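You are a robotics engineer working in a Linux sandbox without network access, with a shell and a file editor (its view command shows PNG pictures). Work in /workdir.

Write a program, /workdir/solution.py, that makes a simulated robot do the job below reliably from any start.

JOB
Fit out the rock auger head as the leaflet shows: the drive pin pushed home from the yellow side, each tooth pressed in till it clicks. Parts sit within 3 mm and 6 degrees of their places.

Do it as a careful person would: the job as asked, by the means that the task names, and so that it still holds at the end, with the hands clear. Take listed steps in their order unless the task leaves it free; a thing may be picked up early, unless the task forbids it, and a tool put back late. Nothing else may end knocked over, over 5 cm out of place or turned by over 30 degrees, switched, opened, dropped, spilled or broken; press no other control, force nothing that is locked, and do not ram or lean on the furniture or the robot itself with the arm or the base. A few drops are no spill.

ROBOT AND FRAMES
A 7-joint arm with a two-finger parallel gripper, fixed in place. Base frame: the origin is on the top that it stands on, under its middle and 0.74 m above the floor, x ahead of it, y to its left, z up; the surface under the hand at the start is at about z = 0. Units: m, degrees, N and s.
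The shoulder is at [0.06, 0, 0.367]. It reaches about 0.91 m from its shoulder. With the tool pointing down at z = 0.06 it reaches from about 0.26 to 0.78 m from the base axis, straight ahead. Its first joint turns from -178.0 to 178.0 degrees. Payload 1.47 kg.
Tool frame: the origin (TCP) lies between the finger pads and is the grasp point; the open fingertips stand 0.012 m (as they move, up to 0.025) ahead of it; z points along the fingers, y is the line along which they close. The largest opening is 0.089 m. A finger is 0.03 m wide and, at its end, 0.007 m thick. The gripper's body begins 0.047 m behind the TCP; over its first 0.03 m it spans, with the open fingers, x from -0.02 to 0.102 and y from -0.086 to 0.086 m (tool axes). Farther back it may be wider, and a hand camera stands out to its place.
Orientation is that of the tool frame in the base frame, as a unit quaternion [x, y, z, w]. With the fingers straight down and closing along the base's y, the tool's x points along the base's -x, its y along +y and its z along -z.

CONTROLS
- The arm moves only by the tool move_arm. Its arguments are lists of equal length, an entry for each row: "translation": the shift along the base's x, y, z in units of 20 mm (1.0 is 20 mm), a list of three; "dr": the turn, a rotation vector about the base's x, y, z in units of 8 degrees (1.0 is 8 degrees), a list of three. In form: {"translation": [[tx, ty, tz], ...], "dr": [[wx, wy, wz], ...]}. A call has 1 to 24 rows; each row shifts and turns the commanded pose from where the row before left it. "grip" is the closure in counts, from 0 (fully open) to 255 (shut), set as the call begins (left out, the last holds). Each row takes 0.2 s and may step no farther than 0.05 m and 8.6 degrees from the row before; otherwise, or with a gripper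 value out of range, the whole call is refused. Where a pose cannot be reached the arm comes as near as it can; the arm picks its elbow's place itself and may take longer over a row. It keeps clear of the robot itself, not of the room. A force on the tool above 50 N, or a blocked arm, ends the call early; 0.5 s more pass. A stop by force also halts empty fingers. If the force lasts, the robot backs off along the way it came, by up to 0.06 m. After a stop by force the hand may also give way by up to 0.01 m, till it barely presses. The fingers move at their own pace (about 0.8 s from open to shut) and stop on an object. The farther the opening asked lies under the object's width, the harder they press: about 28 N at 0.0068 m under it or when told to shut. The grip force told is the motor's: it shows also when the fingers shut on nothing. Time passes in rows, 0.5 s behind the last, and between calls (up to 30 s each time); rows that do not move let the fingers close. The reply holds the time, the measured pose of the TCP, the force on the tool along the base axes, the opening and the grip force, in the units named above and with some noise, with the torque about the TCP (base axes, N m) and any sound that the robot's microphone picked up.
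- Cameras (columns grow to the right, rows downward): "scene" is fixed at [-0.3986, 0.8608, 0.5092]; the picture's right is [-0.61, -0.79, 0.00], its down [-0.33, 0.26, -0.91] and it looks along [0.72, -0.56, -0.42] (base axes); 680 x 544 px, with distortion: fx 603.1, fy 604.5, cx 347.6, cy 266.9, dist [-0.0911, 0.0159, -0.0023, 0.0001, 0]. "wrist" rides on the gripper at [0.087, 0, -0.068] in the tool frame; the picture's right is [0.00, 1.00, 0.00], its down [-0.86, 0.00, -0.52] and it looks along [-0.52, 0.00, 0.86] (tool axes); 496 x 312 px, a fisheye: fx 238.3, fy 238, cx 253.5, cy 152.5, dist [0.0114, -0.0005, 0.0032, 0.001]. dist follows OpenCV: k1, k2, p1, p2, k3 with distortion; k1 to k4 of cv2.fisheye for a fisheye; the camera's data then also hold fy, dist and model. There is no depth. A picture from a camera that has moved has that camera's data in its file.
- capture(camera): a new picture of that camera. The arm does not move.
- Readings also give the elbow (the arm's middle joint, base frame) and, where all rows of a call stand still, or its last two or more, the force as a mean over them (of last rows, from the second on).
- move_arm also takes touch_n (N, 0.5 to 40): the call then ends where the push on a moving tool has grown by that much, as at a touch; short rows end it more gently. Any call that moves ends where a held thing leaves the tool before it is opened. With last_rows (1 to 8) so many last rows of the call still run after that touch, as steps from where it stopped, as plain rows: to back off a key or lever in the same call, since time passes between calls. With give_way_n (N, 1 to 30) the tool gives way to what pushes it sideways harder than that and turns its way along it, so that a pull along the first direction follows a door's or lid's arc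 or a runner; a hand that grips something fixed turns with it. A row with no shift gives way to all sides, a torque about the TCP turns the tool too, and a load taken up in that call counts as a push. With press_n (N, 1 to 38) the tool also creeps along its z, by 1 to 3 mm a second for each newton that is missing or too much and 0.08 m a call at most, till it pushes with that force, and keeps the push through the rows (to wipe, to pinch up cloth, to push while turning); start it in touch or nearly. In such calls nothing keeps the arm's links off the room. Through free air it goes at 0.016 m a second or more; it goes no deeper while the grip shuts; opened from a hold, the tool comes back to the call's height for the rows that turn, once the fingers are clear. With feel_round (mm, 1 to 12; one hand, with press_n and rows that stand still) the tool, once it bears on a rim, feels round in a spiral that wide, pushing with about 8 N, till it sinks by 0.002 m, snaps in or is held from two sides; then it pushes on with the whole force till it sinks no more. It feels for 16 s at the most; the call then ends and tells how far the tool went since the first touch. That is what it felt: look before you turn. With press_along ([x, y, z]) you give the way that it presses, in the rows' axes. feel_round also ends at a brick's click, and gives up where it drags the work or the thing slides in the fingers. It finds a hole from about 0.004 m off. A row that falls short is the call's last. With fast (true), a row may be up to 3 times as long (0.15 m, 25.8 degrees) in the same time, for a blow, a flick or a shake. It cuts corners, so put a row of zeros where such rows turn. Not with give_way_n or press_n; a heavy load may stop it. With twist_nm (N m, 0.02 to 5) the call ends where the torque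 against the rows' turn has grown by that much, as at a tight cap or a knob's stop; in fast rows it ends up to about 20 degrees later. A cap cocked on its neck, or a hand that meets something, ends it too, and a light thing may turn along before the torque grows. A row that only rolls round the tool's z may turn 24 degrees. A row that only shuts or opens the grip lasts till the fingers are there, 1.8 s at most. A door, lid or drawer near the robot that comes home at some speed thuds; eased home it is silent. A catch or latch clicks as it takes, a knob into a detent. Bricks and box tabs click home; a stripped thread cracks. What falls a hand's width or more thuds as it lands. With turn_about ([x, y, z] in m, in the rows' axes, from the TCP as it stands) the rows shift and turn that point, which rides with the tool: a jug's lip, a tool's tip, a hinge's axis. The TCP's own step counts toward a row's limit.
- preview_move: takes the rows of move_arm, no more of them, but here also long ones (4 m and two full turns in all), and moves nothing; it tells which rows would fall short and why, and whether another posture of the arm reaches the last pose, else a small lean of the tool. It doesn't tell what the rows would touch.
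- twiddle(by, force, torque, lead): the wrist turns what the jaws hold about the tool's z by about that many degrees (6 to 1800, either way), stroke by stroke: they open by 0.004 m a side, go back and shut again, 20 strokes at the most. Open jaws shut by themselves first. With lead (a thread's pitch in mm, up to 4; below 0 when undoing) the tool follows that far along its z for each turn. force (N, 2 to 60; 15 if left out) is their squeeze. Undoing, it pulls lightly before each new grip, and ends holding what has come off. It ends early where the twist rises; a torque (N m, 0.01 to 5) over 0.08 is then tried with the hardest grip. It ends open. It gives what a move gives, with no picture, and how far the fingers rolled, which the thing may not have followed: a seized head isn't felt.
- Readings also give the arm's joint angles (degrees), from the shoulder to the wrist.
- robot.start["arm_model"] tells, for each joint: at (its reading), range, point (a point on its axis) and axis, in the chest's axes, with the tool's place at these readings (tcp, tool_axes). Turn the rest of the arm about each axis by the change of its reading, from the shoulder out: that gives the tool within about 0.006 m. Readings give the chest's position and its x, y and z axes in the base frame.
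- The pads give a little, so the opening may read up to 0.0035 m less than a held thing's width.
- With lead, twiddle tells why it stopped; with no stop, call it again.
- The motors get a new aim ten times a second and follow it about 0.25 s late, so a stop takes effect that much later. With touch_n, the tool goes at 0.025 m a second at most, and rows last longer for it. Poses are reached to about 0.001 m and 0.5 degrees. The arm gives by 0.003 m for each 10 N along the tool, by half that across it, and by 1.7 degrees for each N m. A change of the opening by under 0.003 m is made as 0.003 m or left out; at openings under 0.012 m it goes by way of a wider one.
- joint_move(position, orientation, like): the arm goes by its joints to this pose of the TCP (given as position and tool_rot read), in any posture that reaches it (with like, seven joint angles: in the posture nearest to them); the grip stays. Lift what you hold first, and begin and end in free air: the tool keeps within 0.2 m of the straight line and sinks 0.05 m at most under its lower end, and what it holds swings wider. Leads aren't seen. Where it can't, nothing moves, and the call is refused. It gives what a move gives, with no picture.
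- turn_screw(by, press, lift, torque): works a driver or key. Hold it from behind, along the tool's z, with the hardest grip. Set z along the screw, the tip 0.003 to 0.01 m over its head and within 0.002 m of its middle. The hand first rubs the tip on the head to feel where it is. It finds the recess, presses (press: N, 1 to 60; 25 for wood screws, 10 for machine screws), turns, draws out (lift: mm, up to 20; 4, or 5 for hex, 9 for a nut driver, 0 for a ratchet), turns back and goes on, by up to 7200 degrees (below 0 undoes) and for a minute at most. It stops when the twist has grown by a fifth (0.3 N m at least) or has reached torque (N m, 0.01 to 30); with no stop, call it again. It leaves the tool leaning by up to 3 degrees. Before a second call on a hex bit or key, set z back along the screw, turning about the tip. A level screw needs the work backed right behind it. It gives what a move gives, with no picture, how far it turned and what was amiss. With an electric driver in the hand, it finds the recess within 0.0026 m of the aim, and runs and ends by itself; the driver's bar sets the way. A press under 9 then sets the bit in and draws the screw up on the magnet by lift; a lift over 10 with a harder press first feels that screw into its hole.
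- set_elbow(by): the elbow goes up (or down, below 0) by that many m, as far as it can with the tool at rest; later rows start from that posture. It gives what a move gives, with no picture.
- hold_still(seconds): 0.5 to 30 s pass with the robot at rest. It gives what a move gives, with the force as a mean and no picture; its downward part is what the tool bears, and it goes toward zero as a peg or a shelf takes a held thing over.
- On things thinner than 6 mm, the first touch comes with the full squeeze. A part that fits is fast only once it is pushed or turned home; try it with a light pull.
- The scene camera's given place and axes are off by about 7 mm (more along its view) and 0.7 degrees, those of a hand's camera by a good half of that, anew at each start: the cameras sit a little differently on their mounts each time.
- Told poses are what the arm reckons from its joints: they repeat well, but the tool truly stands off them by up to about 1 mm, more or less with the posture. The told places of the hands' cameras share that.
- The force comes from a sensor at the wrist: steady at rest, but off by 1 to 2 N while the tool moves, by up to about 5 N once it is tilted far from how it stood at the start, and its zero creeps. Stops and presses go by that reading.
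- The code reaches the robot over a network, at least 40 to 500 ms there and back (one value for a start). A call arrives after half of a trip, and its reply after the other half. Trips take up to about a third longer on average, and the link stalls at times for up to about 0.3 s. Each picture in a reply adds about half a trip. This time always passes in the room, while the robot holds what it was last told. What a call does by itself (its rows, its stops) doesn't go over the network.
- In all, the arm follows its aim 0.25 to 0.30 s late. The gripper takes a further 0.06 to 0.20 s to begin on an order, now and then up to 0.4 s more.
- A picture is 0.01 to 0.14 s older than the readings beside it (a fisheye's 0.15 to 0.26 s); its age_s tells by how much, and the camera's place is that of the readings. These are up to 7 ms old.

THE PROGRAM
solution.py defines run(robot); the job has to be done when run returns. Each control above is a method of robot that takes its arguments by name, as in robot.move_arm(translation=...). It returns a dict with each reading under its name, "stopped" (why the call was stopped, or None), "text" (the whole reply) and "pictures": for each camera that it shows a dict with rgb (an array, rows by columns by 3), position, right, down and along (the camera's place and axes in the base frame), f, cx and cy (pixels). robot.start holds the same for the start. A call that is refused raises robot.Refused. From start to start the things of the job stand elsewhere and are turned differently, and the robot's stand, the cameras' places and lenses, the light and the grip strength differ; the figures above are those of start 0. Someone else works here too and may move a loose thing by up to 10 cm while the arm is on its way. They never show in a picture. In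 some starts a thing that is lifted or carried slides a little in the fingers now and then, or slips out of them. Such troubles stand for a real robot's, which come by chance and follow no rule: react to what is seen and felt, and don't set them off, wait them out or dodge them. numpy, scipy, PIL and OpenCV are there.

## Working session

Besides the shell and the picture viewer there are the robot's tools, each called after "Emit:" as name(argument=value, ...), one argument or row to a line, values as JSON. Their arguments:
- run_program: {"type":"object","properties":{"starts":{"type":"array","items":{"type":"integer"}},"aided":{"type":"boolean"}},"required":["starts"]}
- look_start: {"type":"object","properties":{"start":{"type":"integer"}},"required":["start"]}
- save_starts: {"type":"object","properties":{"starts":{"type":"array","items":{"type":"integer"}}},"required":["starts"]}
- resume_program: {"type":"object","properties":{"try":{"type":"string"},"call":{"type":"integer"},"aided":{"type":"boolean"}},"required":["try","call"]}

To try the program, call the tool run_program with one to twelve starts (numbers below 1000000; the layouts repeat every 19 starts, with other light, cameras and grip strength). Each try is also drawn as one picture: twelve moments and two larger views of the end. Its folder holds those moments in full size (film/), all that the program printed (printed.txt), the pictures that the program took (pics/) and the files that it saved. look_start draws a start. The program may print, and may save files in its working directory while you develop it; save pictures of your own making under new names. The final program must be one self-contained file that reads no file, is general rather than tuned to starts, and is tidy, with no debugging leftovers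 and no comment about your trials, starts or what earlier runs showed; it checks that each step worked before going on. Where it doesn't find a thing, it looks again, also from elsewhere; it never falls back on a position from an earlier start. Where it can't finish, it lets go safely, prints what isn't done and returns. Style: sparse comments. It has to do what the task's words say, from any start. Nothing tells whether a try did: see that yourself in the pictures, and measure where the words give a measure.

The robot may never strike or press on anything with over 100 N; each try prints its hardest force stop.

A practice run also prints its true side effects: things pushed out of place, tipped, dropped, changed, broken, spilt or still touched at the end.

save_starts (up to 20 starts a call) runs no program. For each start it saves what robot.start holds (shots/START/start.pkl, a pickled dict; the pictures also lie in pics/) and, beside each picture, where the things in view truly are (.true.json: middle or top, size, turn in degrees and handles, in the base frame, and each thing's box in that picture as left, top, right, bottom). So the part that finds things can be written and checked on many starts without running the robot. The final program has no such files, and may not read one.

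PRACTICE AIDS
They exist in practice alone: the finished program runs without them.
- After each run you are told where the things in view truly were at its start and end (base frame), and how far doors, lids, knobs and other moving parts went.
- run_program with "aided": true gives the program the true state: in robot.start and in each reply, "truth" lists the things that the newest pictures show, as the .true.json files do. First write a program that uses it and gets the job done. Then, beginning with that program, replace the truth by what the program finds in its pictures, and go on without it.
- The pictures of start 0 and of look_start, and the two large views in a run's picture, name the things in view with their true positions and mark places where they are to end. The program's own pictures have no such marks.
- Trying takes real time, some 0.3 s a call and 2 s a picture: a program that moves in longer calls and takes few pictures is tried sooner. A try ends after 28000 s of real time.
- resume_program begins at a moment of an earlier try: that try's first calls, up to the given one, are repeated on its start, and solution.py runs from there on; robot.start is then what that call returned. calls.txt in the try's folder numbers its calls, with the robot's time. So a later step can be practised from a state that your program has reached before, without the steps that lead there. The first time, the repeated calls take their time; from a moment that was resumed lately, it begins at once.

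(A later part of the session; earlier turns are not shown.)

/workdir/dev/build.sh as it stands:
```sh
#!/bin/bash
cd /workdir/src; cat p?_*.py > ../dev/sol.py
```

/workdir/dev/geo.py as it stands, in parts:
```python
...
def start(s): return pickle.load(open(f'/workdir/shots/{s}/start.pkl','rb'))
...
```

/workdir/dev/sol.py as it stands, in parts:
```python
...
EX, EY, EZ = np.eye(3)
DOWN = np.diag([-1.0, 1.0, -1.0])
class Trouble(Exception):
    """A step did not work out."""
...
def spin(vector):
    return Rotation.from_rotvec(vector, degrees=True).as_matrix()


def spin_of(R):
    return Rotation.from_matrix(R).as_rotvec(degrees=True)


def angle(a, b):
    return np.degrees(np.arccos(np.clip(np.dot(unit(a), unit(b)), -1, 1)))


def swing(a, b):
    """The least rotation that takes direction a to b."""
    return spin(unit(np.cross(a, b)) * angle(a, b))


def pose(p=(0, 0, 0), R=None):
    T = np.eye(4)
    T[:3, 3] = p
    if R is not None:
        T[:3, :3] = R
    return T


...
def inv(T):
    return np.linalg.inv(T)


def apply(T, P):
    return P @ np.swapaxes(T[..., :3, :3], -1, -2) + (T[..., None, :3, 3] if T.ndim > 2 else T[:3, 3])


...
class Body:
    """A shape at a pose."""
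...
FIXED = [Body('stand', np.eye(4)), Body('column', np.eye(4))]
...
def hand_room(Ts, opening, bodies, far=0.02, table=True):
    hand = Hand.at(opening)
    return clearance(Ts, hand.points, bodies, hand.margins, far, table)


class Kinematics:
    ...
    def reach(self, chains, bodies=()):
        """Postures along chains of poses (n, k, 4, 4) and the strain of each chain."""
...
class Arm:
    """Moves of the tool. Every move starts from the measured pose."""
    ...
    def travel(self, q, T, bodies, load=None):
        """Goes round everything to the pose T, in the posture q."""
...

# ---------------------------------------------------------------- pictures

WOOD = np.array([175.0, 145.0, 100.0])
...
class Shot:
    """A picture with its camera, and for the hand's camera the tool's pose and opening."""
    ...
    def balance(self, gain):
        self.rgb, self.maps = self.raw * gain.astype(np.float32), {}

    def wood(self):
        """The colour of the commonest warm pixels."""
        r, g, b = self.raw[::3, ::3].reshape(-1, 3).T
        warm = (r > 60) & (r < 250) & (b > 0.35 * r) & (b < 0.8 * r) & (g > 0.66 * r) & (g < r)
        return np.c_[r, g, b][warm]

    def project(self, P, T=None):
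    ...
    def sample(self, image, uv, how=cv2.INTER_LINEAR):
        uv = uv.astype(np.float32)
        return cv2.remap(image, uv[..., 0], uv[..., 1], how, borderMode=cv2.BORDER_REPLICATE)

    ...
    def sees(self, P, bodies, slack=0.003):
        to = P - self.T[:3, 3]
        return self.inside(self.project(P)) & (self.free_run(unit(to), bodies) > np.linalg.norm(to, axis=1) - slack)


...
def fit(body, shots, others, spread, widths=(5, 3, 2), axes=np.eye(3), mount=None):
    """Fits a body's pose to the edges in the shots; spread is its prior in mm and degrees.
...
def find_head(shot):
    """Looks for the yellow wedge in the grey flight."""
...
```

```bash
cd /workdir/src && cat > p6_scene.py <<'E'
# ---------------------------------------------------------------- knowing the table

class Scene:
    """Takes pictures and keeps track of where everything is."""

    def __init__(self, robot, arm):
        self.robot, self.arm = robot, arm
        self.mount = inv(arm.T) @ Shot(robot.start['pictures']['wrist']).told
        self.fix, self.gain = np.eye(4), None
        self.head = self.block = self.leaflet = None
        self.loose, self.fitted = [], []

    def bodies(self, but=None):
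        return [b for b in [self.head, self.block, self.leaflet] + self.fitted + self.loose if b is not None and b is not but]

    def shoot(self):
        shot = Shot(self.robot.capture(camera='wrist')['pictures']['wrist'], self.arm.T, self.arm.opening)
        shot.T = shot.told @ self.fix
        shot.balance(WOOD / np.median(shot.wood(), 0) if self.gain is None else self.gain)
        return shot

    def visit(self, poses, costs, load=None):
        """Travels to the best of the poses that can be had."""
        arm = self.arm
        Q, strain = arm.kin.reach(poses[:, None], self.bodies())
        costs = costs + strain + np.abs(Q[:, 0] - arm.q).max(1) / 250
        tries = 0
        for i in np.argsort(costs)[:min(np.isfinite(costs).sum(), 80)]:
            if hand_room(poses[i:i + 1], arm.opening, self.bodies() + FIXED, 0.03)[0] > 0.015 and tries < 6:
                try:
                    return arm.travel(Q[i, 0], poses[i], self.bodies(), load)
                except Trouble:
                    tries += 1
        raise Trouble('no place to look from')

    def view(self, target, distance, towards=-EZ):
        """A picture of the target, looking as nearly in the given direction as is easy."""
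        looks = [-EZ] + [spin(EZ * a) @ spin(EY * b) @ -EZ for b in (15, 30, 45) for a in range(0, 360, 45)]
        cameras = np.array([pose(target - distance * d, swing(-EZ, d) @ spin(EZ * roll) @ DOWN @ spin(-EX * 8))
                            for d in looks for roll in range(0, 360, 30)])
        poses = cameras @ inv(self.mount)
        lean = np.degrees(np.arccos(-poses[:, 2, 2]))
        self.visit(poses, np.repeat([angle(d, towards) / 25 for d in looks], 12) + (lean / 45) ** 2)
        return self.shoot()

    def seek_head(self):
        hints = []
        for name in ('wrist', 'scene'):
            shot = Shot(self.robot.start['pictures'][name])
            shot.balance(WOOD / np.median(shot.wood(), 0))
            hints.append(find_head(shot))
        places = [T[:3, 3] for score, T in sorted(hints, key=lambda h: -h[0]) if score > 0.6]
        places += [spin(EZ * a) @ [0.48, 0, 0] for a in (0, 40, -40, 80, -80)]
        for place in places:
            shot = self.view(place, 0.5)
            score, T = find_head(shot)
            if score > 0.75:
                self.head = Body('head', T)
                self.leaflet = Body('leaflet', T @ pose([-0.16, 0, 0]))
                X = apply(T, np.array([[x, y, 0] for x in np.arange(0.05, 0.25, 0.01) for y in np.arange(-0.25, 0.25, 0.01)]))
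                seen = shot.sees(X, [self.head])
                self.gain = WOOD / np.median(shot.sample(shot.raw, shot.project(X[None, seen]))[0], 0)
                shot.balance(self.gain)
                return shot
        raise Trouble('the auger head was not found')

    def calibrate(self, first):
        """Fits the head's pose and the camera's true place on the hand together."""
        over = self.head.T[:3, 3] + 0.215 * EZ
        outward = np.degrees(np.arctan2(over[1], over[0] - 0.06))
        shots = [first]
        for roll in np.array([135, 45, -45, -135]) * (1 if self.arm.q[6] > 0 else -1):
            turns = np.array([0, -15, 15])
            self.visit(np.array([pose(over, spin(EZ * (outward + 180 - roll + t)) @ DOWN) for t in turns]), np.abs(turns) / 15)
            shots.append(self.shoot())
        self.head.T, share, count, self.fix = fit(self.head, shots, [], [8, 8, 0, 0, 0, 3], (9, 7, 5, 3, 2, 1.5),
                                                  mount=[4, 4, 5, 0.4, 0.4, 0.4])
        for shot in shots:
            shot.T = shot.told @ self.fix
        if share < 0.6:
            raise Trouble('the auger head does not look as expected')
        return shots


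E
cat > ../dev/hook.py <<'E'

# ---- dev hooks
import pickle, time
LOG=[]
_shoot=Scene.shoot
def _s(self):
    s=_shoot(self)
    LOG.append(dict(raw=np.clip(s.raw+.5,0,255).astype(np.uint8),told=s.told,T=s.T,tool=s.tool,opening=s.opening,gain=self.gain,t=self.arm.reply['time_s'],
      bodies=[(b.kind,b.T.copy()) for b in self.bodies()],nfit=len(self.fitted)))
    return s
Scene.shoot=_s
def dump(**k): pickle.dump(dict(shots=LOG,**k),open('log.pkl','wb'))
np.set_printoptions(precision=2,suppress=True,linewidth=200)
E
cat > ../dev/run_survey.py <<'E'
_travel=Arm.travel
def _t(self,q,T,b,load=None):
    t=self.reply['time_s']
    try: _travel(self,q,T,b,load)
    except Trouble as e: print('travel fail',e,q,self.reply['text'][-150:]); raise
    print('tr',q.round(),(self.q-q).round(),((self.T[:3,3]-T[:3,3])*1e3).round(1),round(self.reply['time_s']-t,1))
Arm.travel=_t
def run(robot):
    arm=Arm(robot);sc=Scene(robot,arm)
    try:
        first=sc.seek_head()
        for y in(-0.24,0.24): sc.view(apply(sc.head.T,np.array([0.04,y,0])),0.45)
        sc.calibrate(first)
        print('head',sc.head.T[:3,3]*1e3,spin_of(sc.head.T[:3,:3])[2],'fix',sc.fix[:3,3]*1e3,spin_of(sc.fix[:3,:3]))
    finally: dump(head=sc.head.T,fix=sc.fix)
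E
cd ../dev; ./build.sh; cat sol.py hook.py run_survey.py > ../solution.py
```

```text
(no output)
```

Emit:
run_program(
  starts=[0,13],
)

```text
start 0: the program ran to its end; ended at 29 s after 22 calls; force stops 0; side effects: none; picture: runs/006_start0/film.png
truly, at the start (base frame, m): wear sleeve middle [0.159, 0.555, 0.019], turned 27.0 degrees; wear sleeve middle [0.233, 0.683, 0.019], turned 161.0 degrees; wear sleeve middle [0.427, 0.619, 0.019], turned -117.0 degrees; wear sleeve middle [0.345, 0.678, 0.019], turned -144.0 degrees; wear collar middle [0.156, 0.406, 0.005], turned -79.0 degrees; pilot point middle [0.239, 0.458, 0.043], turned -66.0 degrees; drive pin middle [0.182, 0.285, 0.007], turned -84.0 degrees; bullet tooth middle [0.341, 0.073, 0.013], turned 46.0 degrees; bullet tooth middle [0.449, 0.267, 0.014], turned -167.0 degrees; bullet tooth middle [0.381, 0.243, 0.013], turned 63.0 degrees; bullet tooth middle [0.202, 0.193, 0.014], turned -67.0 degrees; leaflet middle [0.63, 0.363, 0.133], turned -83.0 degrees
truly, at the end (base frame, m): wear sleeve middle [0.159, 0.555, 0.019], turned 27.0 degrees; wear sleeve middle [0.233, 0.683, 0.019], turned 161.0 degrees; wear sleeve middle [0.427, 0.619, 0.019], turned -117.0 degrees; wear sleeve middle [0.345, 0.678, 0.019], turned -144.0 degrees; wear collar middle [0.156, 0.406, 0.005], turned -79.0 degrees; pilot point middle [0.239, 0.458, 0.043], turned -66.0 degrees; drive pin middle [0.182, 0.285, 0.007], turned -84.0 degrees; bullet tooth middle [0.341, 0.073, 0.013], turned 46.0 degrees; bullet tooth middle [0.449, 0.267, 0.014], turned -167.0 degrees; bullet tooth middle [0.381, 0.243, 0.013], turned 63.0 degrees; bullet tooth middle [0.202, 0.193, 0.014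], turned -67.0 degrees; leaflet middle [0.63, 0.363, 0.133], turned -83.0 degrees
tr [  37.   13.    0.   89.   21.   87. -116.] [ 3.  0. -4. -0.  1.  0. -1.] [ 0.5  0.1 -0.4] 3.2
tr [ 58.  29.   0.  79.  23.  63. -71.] [ 1.  0. -1. -0.  0.  0.  0.] [-0.9 -0.1  0.4] 3.2
tr [   6.  -26.    0.  138.   21.   79. -120.] [-1. -0.  0.  0.  0. -0. -0.] [-0.5 -0.3 -0.2] 6.1
tr [  53.   14.    0.  119.    0.   47. -135.] [-23.   1.  24.  -0.  -8.   1.   6.] [0.3 0.6 0.5] 3.8
tr [ 53.  14.   0. 119.   0.  47. -45.] [-13.   0.  14.   0.  -4.   0.   3.] [-0.3 -0.  -0.2] 4.3
tr [ 53.  14.   0. 119.   0.  47.  45.] [-4.  0.  4. -0. -1.  0.  1.] [ 1.1 -0.2 -0.1] 4.0
tr [ 53.  14.   0. 119.   0.  47. 135.] [ 5.  0. -5. -0.  2.  0. -1.] [-0.2 -0.6 -0.8] 4.4
head [359.11 400.89   0.  ] 179.96881860236476 fix [-1.71 -4.11 -5.64] [-0.18  0.13  0.16]

start 13: the program ran to its end; ended at 35 s after 22 calls; force stops 0; side effects: none; picture: runs/006_start13/film.png
truly, at the start (base frame, m): wear sleeve middle [0.044, 0.327, 0.019], turned 19.0 degrees; wear sleeve middle [0.211, 0.329, 0.019], turned 144.0 degrees; wear sleeve middle [0.207, 0.416, 0.019], turned 35.0 degrees; wear sleeve middle [0.101, 0.374, 0.019], turned 86.0 degrees; wear collar middle [0.353, 0.193, 0.005], turned -169.0 degrees; pilot point middle [0.279, 0.759, 0.043], turned -41.0 degrees; drive pin middle [0.447, 0.498, 0.007], turned 54.0 degrees; bullet tooth middle [0.332, 0.425, 0.014], turned 145.0 degrees; bullet tooth middle [0.362, 0.632, 0.014], turned -127.0 degrees; bullet tooth middle [0.519, 0.479, 0.014], turned -135.0 degrees; bullet tooth middle [0.575, 0.584, 0.014], turned 105.0 degrees
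truly, at the end (base frame, m): wear sleeve middle [0.044, 0.327, 0.019], turned 19.0 degrees; wear sleeve middle [0.211, 0.329, 0.019], turned 144.0 degrees; wear sleeve middle [0.207, 0.416, 0.019], turned 35.0 degrees; wear sleeve middle [0.101, 0.374, 0.019], turned 86.0 degrees; wear collar middle [0.353, 0.193, 0.005], turned -169.0 degrees; pilot point middle [0.279, 0.759, 0.043], turned -41.0 degrees; drive pin middle [0.447, 0.498, 0.007], turned 54.0 degrees; bullet tooth middle [0.332, 0.425, 0.014], turned 145.0 degrees; bullet tooth middle [0.362, 0.632, 0.014], turned -127.0 degrees; bullet tooth middle [0.519, 0.479, 0.014], turned -135.0 degrees; bullet tooth middle [0.575, 0.584, 0.014], turned 105.0 degrees; leaflet middle [0.04, 0.644, 0.133], turned 42.0 degrees
tr [ 57.  15.   0.  88.  23.  79. -98.] [  9.   0. -10.  -0.   3.   1.  -2.] [-0.4 -0.5 -0.1] 4.3
tr [  63.  -16.    0.  130.   21.   78. -124.] [ 11.  -0. -10.   0.  -2.  -1.   2.] [ 0.7  0.  -0.3] 3.8
tr [ 55.  39.   0.  65.  15.  58. -41.] [  9.   1. -15.  -1.  11.   2.  -5.] [-0.6  0.  -0.1] 5.1
tr [  72.   25.    0.  103.   -0.   52. -135.] [ 1.  0. -1. -0.  0.  0. -0.] [-0.1 -0.1  0.8] 5.5
tr [ 72.  25.   0. 103.  -0.  52. -45.] [ 12.   1. -14.  -1.   8.   1.  -5.] [ 1.1 -0.1 -0.8] 4.8
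tr [ 72.  25.   0. 103.  -0.  52.  45.] [ 1.  0. -1. -0.  1. -0. -1.] [-0.5  0.4 -0.2] 6.4
tr [ 72.  25.   0. 103.  -0.  52. 135.] [ 13.   1. -14.  -0.   8.   1.  -5.] [ 0.3  0.3 -0.1] 4.7
head [240.77 537.32  -0.  ] -44.95201451406543 fix [ 0.6  -2.59 11.55] [-0.68  0.23  0.21]
```

```bash
cd /workdir/dev; sed -i "s/    print('tr',.*//" run_survey.py; cat sol.py hook.py run_survey.py > ../solution.py
```

```text
(no output)
```

Emit:
run_program(
  starts=[1,2,3,4,9,10,11,16,17],
)

```text
start 1: the program ran to its end; ended at 28 s after 22 calls; force stops 0; side effects: none; picture: runs/007_start1/film.png
truly, at the start (base frame, m): wear sleeve middle [0.446, -0.239, 0.019], turned -95.0 degrees; wear sleeve middle [0.31, -0.135, 0.019], turned -126.0 degrees; wear sleeve middle [0.76, -0.302, 0.019], turned -31.0 degrees; wear sleeve middle [0.6, -0.37, 0.019], turned 175.0 degrees; wear collar middle [0.635, -0.275, 0.005], turned 104.0 degrees; pilot point middle [0.459, -0.171, 0.043], turned 123.0 degrees; drive pin middle [0.228, -0.243, 0.007], turned 142.0 degrees; bullet tooth middle [0.085, -0.19, 0.014], turned -4.0 degrees; bullet tooth middle [0.205, -0.125, 0.014], turned -121.0 degrees; bullet tooth middle [0.546, -0.366, 0.014], turned -12.0 degrees; bullet tooth middle [0.349, -0.22, 0.014], turned 93.0 degrees; leaflet middle [0.353, -0.649, 0.133], turned 176.0 degrees
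truly, at the end (base frame, m): wear sleeve middle [0.446, -0.239, 0.019], turned -95.0 degrees; wear sleeve middle [0.31, -0.135, 0.019], turned -126.0 degrees; wear sleeve middle [0.76, -0.302, 0.019], turned -31.0 degrees; wear sleeve middle [0.6, -0.37, 0.019], turned 175.0 degrees; wear collar middle [0.635, -0.275, 0.005], turned 104.0 degrees; pilot point middle [0.459, -0.171, 0.043], turned 123.0 degrees; drive pin middle [0.228, -0.243, 0.007], turned 142.0 degrees; bullet tooth middle [0.085, -0.19, 0.014], turned -4.0 degrees; bullet tooth middle [0.205, -0.125, 0.014], turned -121.0 degrees; bullet tooth middle [0.546, -0.366, 0.014], turned -12.0 degrees; bullet tooth middle [0.349, -0.22, 0.014], turned 93.0 degrees; leaflet middle [0.353, -0.649, 0.133], turned 176.0 degrees
head [ 400.74 -360.52    0.  ] 89.51905160156318 fix [-4.16 -0.29 -3.39] [-0.13  0.44 -0.05]

start 2: the program ran to its end; ended at 28 s after 22 calls; force stops 0; side effects: none; picture: runs/007_start2/film.png
truly, at the start (base frame, m): wear sleeve middle [0.274, 0.344, 0.019], turned 158.0 degrees; wear sleeve middle [0.298, 0.189, 0.019], turned -157.0 degrees; wear sleeve middle [0.235, 0.154, 0.019], turned -108.0 degrees; wear sleeve middle [0.167, 0.445, 0.019], turned 39.0 degrees; wear collar middle [0.434, 0.184, 0.005], turned 76.0 degrees; pilot point middle [0.504, 0.459, 0.043], turned 154.0 degrees; drive pin middle [0.544, 0.286, 0.007], turned -38.0 degrees; bullet tooth middle [0.621, 0.197, 0.014], turned -49.0 degrees; bullet tooth middle [0.58, 0.468, 0.014], turned 12.0 degrees; bullet tooth middle [0.636, 0.419, 0.014], turned -132.0 degrees; bullet tooth middle [0.803, 0.219, 0.014], turned -60.0 degrees; leaflet middle [0.412, 0.644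, 0.133], turned 4.0 degrees
truly, at the end (base frame, m): wear sleeve middle [0.274, 0.344, 0.019], turned 158.0 degrees; wear sleeve middle [0.298, 0.189, 0.019], turned -157.0 degrees; wear sleeve middle [0.235, 0.154, 0.019], turned -108.0 degrees; wear sleeve middle [0.167, 0.445, 0.019], turned 39.0 degrees; wear collar middle [0.434, 0.184, 0.005], turned 76.0 degrees; pilot point middle [0.504, 0.459, 0.043], turned 154.0 degrees; drive pin middle [0.544, 0.286, 0.007], turned -38.0 degrees; bullet tooth middle [0.621, 0.197, 0.014], turned -49.0 degrees; bullet tooth middle [0.58, 0.468, 0.014], turned 12.0 degrees; bullet tooth middle [0.636, 0.419, 0.014], turned -132.0 degrees; bullet tooth middle [0.803, 0.219, 0.014], turned -60.0 degrees; leaflet middle [0.412, 0.644, 0.133], turned 4.0 degrees
head [399.12 360.65   0.  ] -90.25335080520274 fix [-0.67  0.77  4.12] [-0.04 -0.05  0.41]

start 3: the program ran to its end; ended at 41 s after 22 calls; force stops 0; side effects: none; picture: runs/007_start3/film.png
truly, at the start (base frame, m): wear sleeve middle [0.48, 0.164, 0.019], turned 149.0 degrees; wear sleeve middle [0.818, 0.257, 0.019], turned 57.0 degrees; wear sleeve middle [0.569, 0.274, 0.019], turned -127.0 degrees; wear sleeve middle [0.573, 0.412, 0.019], turned -36.0 degrees; wear collar middle [0.711, 0.229, 0.005], turned -155.0 degrees; pilot point middle [0.44, 0.218, 0.043], turned 153.0 degrees; drive pin middle [0.37, 0.033, 0.007], turned -132.0 degrees; bullet tooth middle [0.413, 0.135, 0.014], turned -138.0 degrees; bullet tooth middle [0.308, 0.051, 0.014], turned -54.0 degrees; bullet tooth middle [0.271, -0.044, 0.014], turned -105.0 degrees; bullet tooth middle [0.51, -0.173, 0.014], turned -55.0 degrees
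truly, at the end (base frame, m): wear sleeve middle [0.48, 0.164, 0.019], turned 149.0 degrees; wear sleeve middle [0.818, 0.257, 0.019], turned 57.0 degrees; wear sleeve middle [0.569, 0.274, 0.019], turned -127.0 degrees; wear sleeve middle [0.573, 0.412, 0.019], turned -36.0 degrees; wear collar middle [0.711, 0.229, 0.005], turned -155.0 degrees; pilot point middle [0.44, 0.218, 0.043], turned 153.0 degrees; drive pin middle [0.37, 0.033, 0.007], turned -132.0 degrees; bullet tooth middle [0.413, 0.135, 0.014], turned -138.0 degrees; bullet tooth middle [0.308, 0.051, 0.014], turned -54.0 degrees; bullet tooth middle [0.271, -0.044, 0.014], turned -105.0 degrees; bullet tooth middle [0.51, -0.173, 0.014], turned -55.0 degrees; leaflet middle [0.805, -0.098, 0.133], turned -128.0 degrees
head [573.64  63.79   0.  ] 134.97954088088164 fix [-0.38  0.77 -0.56] [-0.43  0.01  0.16]

start 4: the program ran to its end; ended at 30 s after 23 calls; force stops 0; side effects: none; picture: runs/007_start4/film.png
truly, at the start (base frame, m): wear sleeve middle [0.45, 0.669, 0.019], turned -5.0 degrees; wear sleeve middle [0.392, 0.511, 0.019], turned -90.0 degrees; wear sleeve middle [0.322, 0.507, 0.019], turned 114.0 degrees; wear sleeve middle [0.114, 0.437, 0.019], turned 19.0 degrees; wear collar middle [0.205, 0.681, 0.005], turned 173.0 degrees; pilot point middle [0.34, 0.222, 0.043], turned 170.0 degrees; drive pin middle [0.139, 0.354, 0.007], turned -100.0 degrees; bullet tooth middle [0.454, 0.141, 0.014], turned -5.0 degrees; bullet tooth middle [0.296, 0.006, 0.013], turned -93.0 degrees; bullet tooth middle [0.247, -0.025, 0.013], turned -41.0 degrees; bullet tooth middle [0.223, 0.126, 0.013], turned 6.0 degrees
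truly, at the end (base frame, m): wear sleeve middle [0.45, 0.669, 0.019], turned -5.0 degrees; wear sleeve middle [0.392, 0.511, 0.019], turned -90.0 degrees; wear sleeve middle [0.322, 0.507, 0.019], turned 114.0 degrees; wear sleeve middle [0.114, 0.437, 0.019], turned 19.0 degrees; wear collar middle [0.205, 0.681, 0.005], turned 173.0 degrees; pilot point middle [0.34, 0.222, 0.043], turned 170.0 degrees; drive pin middle [0.139, 0.354, 0.007], turned -100.0 degrees; bullet tooth middle [0.454, 0.141, 0.014], turned -5.0 degrees; bullet tooth middle [0.296, 0.006, 0.013], turned -93.0 degrees; bullet tooth middle [0.247, -0.025, 0.013], turned -41.0 degrees; bullet tooth middle [0.223, 0.126, 0.013], turned 6.0 degrees; leaflet middle [0.593, 0.403, 0.133], turned -94.0 degrees
head [309.04 349.83   0.  ] 179.95657378410624 fix [ 0.28 -0.3  -3.74] [-0.42  0.11 -0.03]

start 9: the program ran to its end; ended at 31 s after 23 calls; force stops 0; side effects: none; picture: runs/007_start9/film.png
truly, at the start (base frame, m): wear sleeve middle [0.382, 0.602, 0.019], turned -146.0 degrees; wear sleeve middle [0.324, 0.498, 0.019], turned -158.0 degrees; wear sleeve middle [0.244, 0.675, 0.019], turned -31.0 degrees; wear sleeve middle [0.451, 0.483, 0.019], turned 158.0 degrees; wear collar middle [0.21, 0.455, 0.005], turned 164.0 degrees; pilot point middle [0.159, 0.542, 0.043], turned -94.0 degrees; drive pin middle [0.23, 0.263, 0.007], turned -121.0 degrees; bullet tooth middle [0.218, 0.02, 0.014], turned -124.0 degrees; bullet tooth middle [0.218, 0.359, 0.014], turned 55.0 degrees; bullet tooth middle [0.397, 0.214, 0.014], turned 29.0 degrees
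truly, at the end (base frame, m): wear sleeve middle [0.382, 0.602, 0.019], turned -146.0 degrees; wear sleeve middle [0.324, 0.498, 0.019], turned -158.0 degrees; wear sleeve middle [0.244, 0.675, 0.019], turned -31.0 degrees; wear sleeve middle [0.451, 0.483, 0.019], turned 158.0 degrees; wear collar middle [0.21, 0.455, 0.005], turned 164.0 degrees; pilot point middle [0.159, 0.542, 0.043], turned -94.0 degrees; drive pin middle [0.23, 0.263, 0.007], turned -121.0 degrees; bullet tooth middle [0.218, 0.02, 0.014], turned -124.0 degrees; bullet tooth middle [0.218, 0.359, 0.014], turned 55.0 degrees; bullet tooth middle [0.473, 0.124, 0.014], turned 170.0 degrees; bullet tooth middle [0.397, 0.214, 0.014], turned 29.0 degrees; leaflet middle [0.65, 0.346, 0.133], turned -94.0 degrees
head [360.66 350.49   0.  ] 179.87418615314772 fix [-2.26  3.1   2.21] [-0.38  0.64 -0.2 ]

start 10: the program ran to its end; ended at 38 s after 24 calls; force stops 0; side effects: none; picture: runs/007_start10/film.png
truly, at the start (base frame, m): wear sleeve middle [0.381, 0.125, 0.019], turned 61.0 degrees; wear sleeve middle [0.194, -0.039, 0.019], turned -103.0 degrees; wear sleeve middle [0.226, -0.224, 0.019], turned -143.0 degrees; wear sleeve middle [0.357, -0.292, 0.019], turned -157.0 degrees; wear collar middle [0.338, 0.057, 0.005], turned -64.0 degrees; pilot point middle [0.244, -0.094, 0.043], turned -55.0 degrees; drive pin middle [0.32, -0.389, 0.007], turned -27.0 degrees; bullet tooth middle [0.47, -0.299, 0.014], turned -172.0 degrees; bullet tooth middle [0.726, -0.405, 0.014], turned 139.0 degrees; bullet tooth middle [0.275, -0.305, 0.014], turned 108.0 degrees; bullet tooth middle [0.563, -0.183, 0.014], turned 162.0 degrees
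truly, at the end (base frame, m): wear sleeve middle [0.381, 0.125, 0.019], turned 61.0 degrees; wear sleeve middle [0.194, -0.039, 0.019], turned -103.0 degrees; wear sleeve middle [0.226, -0.224, 0.019], turned -143.0 degrees; wear sleeve middle [0.357, -0.292, 0.019], turned -157.0 degrees; wear collar middle [0.338, 0.057, 0.005], turned -64.0 degrees; pilot point middle [0.244, -0.094, 0.043], turned -55.0 degrees; drive pin middle [0.32, -0.389, 0.007], turned -27.0 degrees; bullet tooth middle [0.47, -0.299, 0.014], turned -172.0 degrees; bullet tooth middle [0.726, -0.405, 0.014], turned 139.0 degrees; bullet tooth middle [0.275, -0.305, 0.014], turned 108.0 degrees; bullet tooth middle [0.563, -0.183, 0.014], turned 162.0 degrees; leaflet middle [0.631, -0.011, 0.133], turned -44.0 degrees
head [ 396.63 -169.77    0.  ] -135.2120953871108 fix [ 4.11 -0.42  2.51] [-0.12  0.53 -0.04]

start 11: the program ran to its end; ended at 34 s after 22 calls; force stops 0; side effects: none; picture: runs/007_start11/film.png
truly, at the start (base frame, m): wear sleeve middle [0.411, -0.37, 0.019], turned 124.0 degrees; wear sleeve middle [0.387, -0.287, 0.019], turned 25.0 degrees; wear sleeve middle [0.273, -0.358, 0.019], turned -174.0 degrees; wear sleeve middle [0.503, -0.287, 0.019], turned 77.0 degrees; wear collar middle [0.358, -0.015, 0.005], turned 49.0 degrees; pilot point middle [0.378, -0.129, 0.043], turned -100.0 degrees; drive pin middle [0.613, -0.217, 0.007], turned 19.0 degrees; bullet tooth middle [0.822, -0.233, 0.013], turned -152.0 degrees; bullet tooth middle [0.673, -0.044, 0.014], turned -139.0 degrees; bullet tooth middle [0.648, -0.37, 0.014], turned 102.0 degrees; bullet tooth middle [0.716, -0.319, 0.014], turned -177.0 degrees; leaflet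 middle [0.491, 0.153, 0.133], turned 1.0 degrees
truly, at the end (base frame, m): wear sleeve middle [0.411, -0.37, 0.019], turned 124.0 degrees; wear sleeve middle [0.387, -0.287, 0.019], turned 25.0 degrees; wear sleeve middle [0.273, -0.358, 0.019], turned -174.0 degrees; wear sleeve middle [0.503, -0.287, 0.019], turned 77.0 degrees; wear collar middle [0.358, -0.015, 0.005], turned 49.0 degrees; pilot point middle [0.378, -0.129, 0.043], turned -100.0 degrees; drive pin middle [0.613, -0.217, 0.007], turned 19.0 degrees; bullet tooth middle [0.822, -0.233, 0.013], turned -152.0 degrees; bullet tooth middle [0.673, -0.044, 0.014], turned -139.0 degrees; bullet tooth middle [0.648, -0.37, 0.014], turned 102.0 degrees; bullet tooth middle [0.716, -0.319, 0.014], turned -177.0 degrees; leaflet middle [0.491, 0.153, 0.133], turned 1.0 degrees
head [ 499.46 -140.46    0.  ] -90.14040429399205 fix [ 2.21 -1.99  0.69] [-0.52  0.48 -0.23]

start 16: the program ran to its end; ended at 37 s after 22 calls; force stops 0; side effects: none; picture: runs/007_start16/film.png
truly, at the start (base frame, m): wear sleeve middle [0.785, 0.15, 0.019], turned 15.0 degrees; wear sleeve middle [0.305, 0.143, 0.019], turned 178.0 degrees; wear sleeve middle [0.724, 0.171, 0.019], turned 59.0 degrees; wear sleeve middle [0.624, 0.246, 0.019], turned -148.0 degrees; wear collar middle [0.683, 0.346, 0.005], turned 107.0 degrees; pilot point middle [0.405, 0.376, 0.043], turned -158.0 degrees; drive pin middle [0.328, 0.362, 0.007], turned 177.0 degrees; bullet tooth middle [0.323, 0.263, 0.014], turned 155.0 degrees; bullet tooth middle [0.283, 0.263, 0.013], turned 7.0 degrees; bullet tooth middle [0.146, 0.352, 0.014], turned 23.0 degrees; bullet tooth middle [0.297, 0.092, 0.014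], turned 50.0 degrees; leaflet middle [0.436, -0.077, 0.133], turned 169.0 degrees
truly, at the end (base frame, m): wear sleeve middle [0.785, 0.15, 0.019], turned 15.0 degrees; wear sleeve middle [0.305, 0.143, 0.019], turned 178.0 degrees; wear sleeve middle [0.724, 0.171, 0.019], turned 59.0 degrees; wear sleeve middle [0.624, 0.246, 0.019], turned -148.0 degrees; wear collar middle [0.683, 0.346, 0.005], turned 107.0 degrees; pilot point middle [0.405, 0.376, 0.043], turned -158.0 degrees; drive pin middle [0.328, 0.362, 0.007], turned 177.0 degrees; bullet tooth middle [0.323, 0.263, 0.014], turned 155.0 degrees; bullet tooth middle [0.283, 0.263, 0.013], turned 7.0 degrees; bullet tooth middle [0.146, 0.352, 0.014], turned 23.0 degrees; bullet tooth middle [0.297, 0.092, 0.014], turned 50.0 degrees; leaflet middle [0.436, -0.077, 0.133], turned 169.0 degrees
head [449.92 189.01   0.  ] 89.9827543402526 fix [-6.95  1.   -8.44] [ 0.18 -0.06  0.04]

start 17: the program ran to its end; ended at 49 s after 24 calls; force stops 0; side effects: none; picture: runs/007_start17/film.png
truly, at the start (base frame, m): wear sleeve middle [0.131, 0.403, 0.019], turned 153.0 degrees; wear sleeve middle [0.442, 0.111, 0.019], turned 64.0 degrees; wear sleeve middle [0.172, 0.13, 0.019], turned -169.0 degrees; wear sleeve middle [0.282, 0.067, 0.019], turned -25.0 degrees; wear collar middle [0.248, 0.393, 0.005], turned -117.0 degrees; pilot point middle [0.627, 0.169, 0.043], turned 110.0 degrees; drive pin middle [0.571, 0.142, 0.007], turned -8.0 degrees; bullet tooth middle [0.817, 0.278, 0.014], turned -137.0 degrees; bullet tooth middle [0.728, 0.18, 0.014], turned 110.0 degrees; bullet tooth middle [0.519, 0.146, 0.014], turned -10.0 degrees; bullet tooth middle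 [0.585, 0.382, 0.014], turned 79.0 degrees
truly, at the end (base frame, m): wear sleeve middle [0.131, 0.403, 0.019], turned 153.0 degrees; wear sleeve middle [0.442, 0.111, 0.019], turned 64.0 degrees; wear sleeve middle [0.172, 0.13, 0.019], turned -169.0 degrees; wear sleeve middle [0.282, 0.067, 0.019], turned -25.0 degrees; wear collar middle [0.248, 0.393, 0.005], turned -117.0 degrees; pilot point middle [0.627, 0.169, 0.043], turned 110.0 degrees; drive pin middle [0.571, 0.142, 0.007], turned -8.0 degrees; bullet tooth middle [0.817, 0.278, 0.014], turned -137.0 degrees; bullet tooth middle [0.728, 0.18, 0.014], turned 110.0 degrees; bullet tooth middle [0.519, 0.146, 0.014], turned -10.0 degrees; bullet tooth middle [0.585, 0.382, 0.014], turned 79.0 degrees; leaflet middle [0.539, 0.554, 0.133], turned 8.0 degrees
head [451.01 309.52   0.  ] -90.17307760110182 fix [-1.41  4.74 -2.04] [-0.12  0.19  0.04]
```

```bash
cd /workdir; ls; ls src dev runs; wc -l src/*; cat src/p1_geometry.py src/p2_shapes.py
```

```text
dev
pics
runs
shots
solution.py
src
start0
tmp
dev:
base0.py
build.sh
fit.py
geo.py
head1.py
head2.py
heads.pkl
hook.py
run_survey.py
sol.py
t_head.py
x_head1.npy
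x_head2.npy

runs:
002_start1
003_start0
004_start0
006_start0
006_start13
007_start1
007_start10
007_start11
007_start16
007_start17
007_start2
007_start3
007_start4
007_start9

src:
p1_geometry.py
p2_shapes.py
p3_arm.py
p4_vision.py
p6_scene.py
  171 src/p1_geometry.py
   34 src/p2_shapes.py
  279 src/p3_arm.py
  307 src/p4_vision.py
   84 src/p6_scene.py
  875 total
"""Fits out the rock auger head: collar, pilot point, drive pin, four sleeves, four teeth."""
import itertools

import cv2
import numpy as np
from scipy.spatial.transform import Rotation

MM = 1e-3
EX, EY, EZ = np.eye(3)
DOWN = np.diag([-1.0, 1.0, -1.0])


class Trouble(Exception):
    """A step did not work out."""


# ---------------------------------------------------------------- geometry

def unit(v):
    v = np.asarray(v, float)
    return v / (np.linalg.norm(v, axis=-1, keepdims=True) + 1e-12)


def spin(vector):
    return Rotation.from_rotvec(vector, degrees=True).as_matrix()


def spin_of(R):
    return Rotation.from_matrix(R).as_rotvec(degrees=True)


def angle(a, b):
    return np.degrees(np.arccos(np.clip(np.dot(unit(a), unit(b)), -1, 1)))


def swing(a, b):
    """The least rotation that takes direction a to b."""
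    return spin(unit(np.cross(a, b)) * angle(a, b))


def pose(p=(0, 0, 0), R=None):
    T = np.eye(4)
    T[:3, 3] = p
    if R is not None:
        T[:3, :3] = R
    return T


def turned(axis, degrees):
    return pose(R=spin(np.asarray(axis, float) * degrees))


def shifted(T, by):
    T = T.copy()
    T[..., :3, 3] += by
    return T


def inv(T):
    return np.linalg.inv(T)


def apply(T, P):
    return P @ np.swapaxes(T[..., :3, :3], -1, -2) + (T[..., None, :3, 3] if T.ndim > 2 else T[:3, 3])


def apart(A, B):
    return np.linalg.norm(A[:3, 3] - B[:3, 3]), np.linalg.norm(spin_of(A[:3, :3] @ B[:3, :3].T))


def between(A, B, share):
    turn = spin_of(B[:3, :3] @ A[:3, :3].T)
    return pose(A[:3, 3] + share * (B[:3, 3] - A[:3, 3]), spin(turn * share) @ A[:3, :3])


class Loft:
    """A convex piece between two level outlines, round (size: radius) or rectangular (half sides), in mm."""

    def __init__(self, colour, z0, z1, size0, size1=None, at=None):
        self.colour, self.round = colour, np.isscalar(size0)
        self.at = np.eye(4) if at is None else at
        self.z = np.array([z0, z1]) * MM
        self.size = np.array([size0, size0 if size1 is None else size1], float) * MM
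        t = np.arange(16) * np.pi / 8
        outline = np.c_[np.cos(t), np.sin(t)] * 1.01 if self.round else np.array([[1, -1], [1, 1], [-1, 1], [-1, -1]])
        low, high = (apply(self.at, np.c_[outline * s, np.full(len(outline), z)]) for s, z in zip(self.size, self.z))
        sides = unit(np.cross(np.roll(low, -1, 0) - low, high - low))
        self.normals = np.vstack([sides, -self.at[:3, 2], self.at[:3, 2]])
        self.offsets = np.sum(self.normals * np.vstack([low, low[0], high[0]]), 1)
        self.rings = np.array([low, high])
        self.corners = np.vstack([low, high])
        self.middle = self.corners.mean(0)
        self.radius = np.linalg.norm(self.corners - self.middle, axis=1).max()

    def distance(self, P):
        return (self.normals @ P.T - self.offsets[:, None]).max(0)

    def hit(self, origin, rays):
        """How far each ray goes till it meets the piece."""
        slope = self.normals @ rays.T
        t = (self.offsets - self.normals @ origin)[:, None] / np.where(np.abs(slope) < 1e-9, 1e-9, slope)
        enter, leave = np.where(slope < 0, t, -np.inf).max(0), np.where(slope >= 0, t, np.inf).min(0)
        return np.where((enter < leave) & (enter > 0), enter, np.inf)

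    def skin(self, step):
        def across(a, b):
            return np.linspace(a, b, int(np.ceil(np.linalg.norm(b - a, axis=-1).max() / step)) + 1)

        low, high = self.rings
        ring = np.concatenate([across(self.rings[:, i - 1], self.rings[:, i])[1:] for i in range(len(low))])
        points = [across(ring[:, 0], ring[:, 1]).reshape(-1, 3)]
        for end in (low, high):
            grid = across(end.mean(0) + 0 * end, end) if self.round else across(across(end[0], end[1]), across(end[3], end[2]))
            points.append(grid[1:-1].reshape(-1, 3))
        return np.vstack(points)


def box(colour, x, y, z, at=None):
    middle = pose([np.mean(x) * MM, np.mean(y) * MM, 0])
    return Loft(colour, z[0], z[1], (np.ptp(x) / 2, np.ptp(y) / 2), at=middle if at is None else at @ middle)


class Shape:
    """Lofts, the holes that show in them (middle, axis, radius in mm) and the skin used against collisions."""

    def __init__(self, lofts, holes=(), step=None):
        self.lofts = lofts
        self.holes = [(np.array(c, float) * MM, unit(a), r * MM) for c, a, r in holes]
        self.corners = np.vstack([piece.corners for piece in lofts])
        self.middle = (self.corners.min(0) + self.corners.max(0)) / 2
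        self.radius = np.linalg.norm(self.corners - self.middle, axis=1).max()
        self.points = np.vstack([piece.skin(step * MM) for piece in lofts]) if step else None


class Body:
    """A shape at a pose."""

    def __init__(self, kind, T, shape=None):
        self.kind, self.T, self.shape = kind, T, shape or SHAPES[kind]

    @property
    def middle(self):
        return apply(self.T, self.shape.middle)

    @property
    def axis(self):
        return self.T[:3, 2]

    def distance(self, P, far):
        """Distance of points from the body, capped at far."""
        out = np.full(len(P), far)
        near = np.flatnonzero(np.sum((P - self.middle) ** 2, 1) < (self.shape.radius + far) ** 2)
        local = apply(inv(self.T), P[near])
        for piece in self.shape.lofts if len(near) else ():
            i = np.flatnonzero(np.sum((local - piece.middle) ** 2, 1) < (piece.radius + far) ** 2)
            if len(i):
                out[near[i]] = np.minimum(out[near[i]], piece.distance(local[i]))
        return out

    def hits(self, origin, rays):
        """Distance along each ray to each loft."""
        origin, rays = apply(inv(self.T), origin), rays @ self.T[:3, :3]
        out = np.full((len(self.shape.lofts), len(rays)), np.inf)
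        for k, piece in enumerate(self.shape.lofts):
            to = piece.middle - origin
            i = np.flatnonzero(to @ to - (rays @ to) ** 2 < piece.radius ** 2)
            if len(i):
                out[k, i] = piece.hit(origin, rays[i])
        return out


# ---------------------------------------------------------------- the things (mm; a part's z points out of its seat)

def pocket(side, top, heading):
    return turned(EZ, side) @ pose(np.array(top) * MM) @ turned(EZ, heading) @ turned(EY, 22)


# The head's x points to its yellow side.
POCKETS = [pocket(side, top, heading) for side in (0, 180)
           for top, heading in (((31.1, -52.9, 119.5), 17.3), ((-19.8, -84.7, 119.5), -23.0))]
WEDGE = np.array([[30, -5.3, 65.3], [106.2, -18.9, 65.0], [106.2, 18.9, 69.1], [30, 5.3, 68.3]]) * MM
LEAFLET_LEAN = turned(EY, -30)

SHAPES = {
    'collar': Shape([Loft('steel', 0, 10, 28)], [((0, 0, 10), EZ, 18)], step=6),
    'pilot': Shape([Loft('orange', 0, 42, (19, 19)), Loft('orange', 42, 76, (19, 19), (5.5, 5.5)),
                    Loft('carbide', 76, 86, 5.5, 2)],
                   [((19, 0, 22), EX, 5.5), ((-19, 0, 22), -EX, 5.5)], step=7),
    'pin': Shape([Loft('steel', 0, 42, 4.5), Loft('red', 42, 62, (8, 8))], step=6),
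    'sleeve': Shape([Loft('brass', 0, 28, 11.5), Loft('brass', 28, 37, 17)], [((0, 0, 37), EZ, 8.2)], step=6),
    'tooth': Shape([Loft('dark', 0, 26, 7.5), Loft('blue', 26, 32, 14), Loft('blue', 32, 36, 10.5),
                    Loft('blue', 36, 48, 12.5), Loft('blue', 48, 66, 12.5, 6), Loft('carbide', 66, 74, 5, 1.5)], step=6),
    'head': Shape([box('navy', (-70, 70), (-70, 70), (0, 14)), Loft('grey', 0, 90, 28), Loft('grey', 46, 68, 108),
                   Loft('grey', 90, 140, (12, 12))]
                  + [box('grey', (-55, 70), (28, 100), (66, 82), turned(EZ, side + 10)) for side in (0, 180)]
                  + [Loft('grey', -45, 0, 18.9, at=T) for T in POCKETS]),
    'block': Shape([Loft('white', 0, 25, (51, 51)), Loft('tab', 0, 4, (51, 67))],
                   [((x, y, 25), EZ, 8.2) for x in (-31, 31) for y in (-31, 31)]),
    'leaflet': Shape([box('white', (-3, 0), (-210, 210), (0, 305), LEAFLET_LEAN),
                      box('foot', (-193, -2), (-210, 210), (0, 3))]),
    'stand': Shape([box('black', (-135, 137), (-129, 216), (68, 100)),
                    Loft('grey', 0, 70, 95, at=pose([0.04, 0, 0])), Loft('black', 100, 1200, 28, at=pose([-0.095, 0.172, 0]))]),
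    'column': Shape([Loft('white', 100, 300, 62, at=pose([0.06, 0, 0])), Loft('white', 290, 430, 85, at=pose([0.06, 0, 0]))]),
}
```

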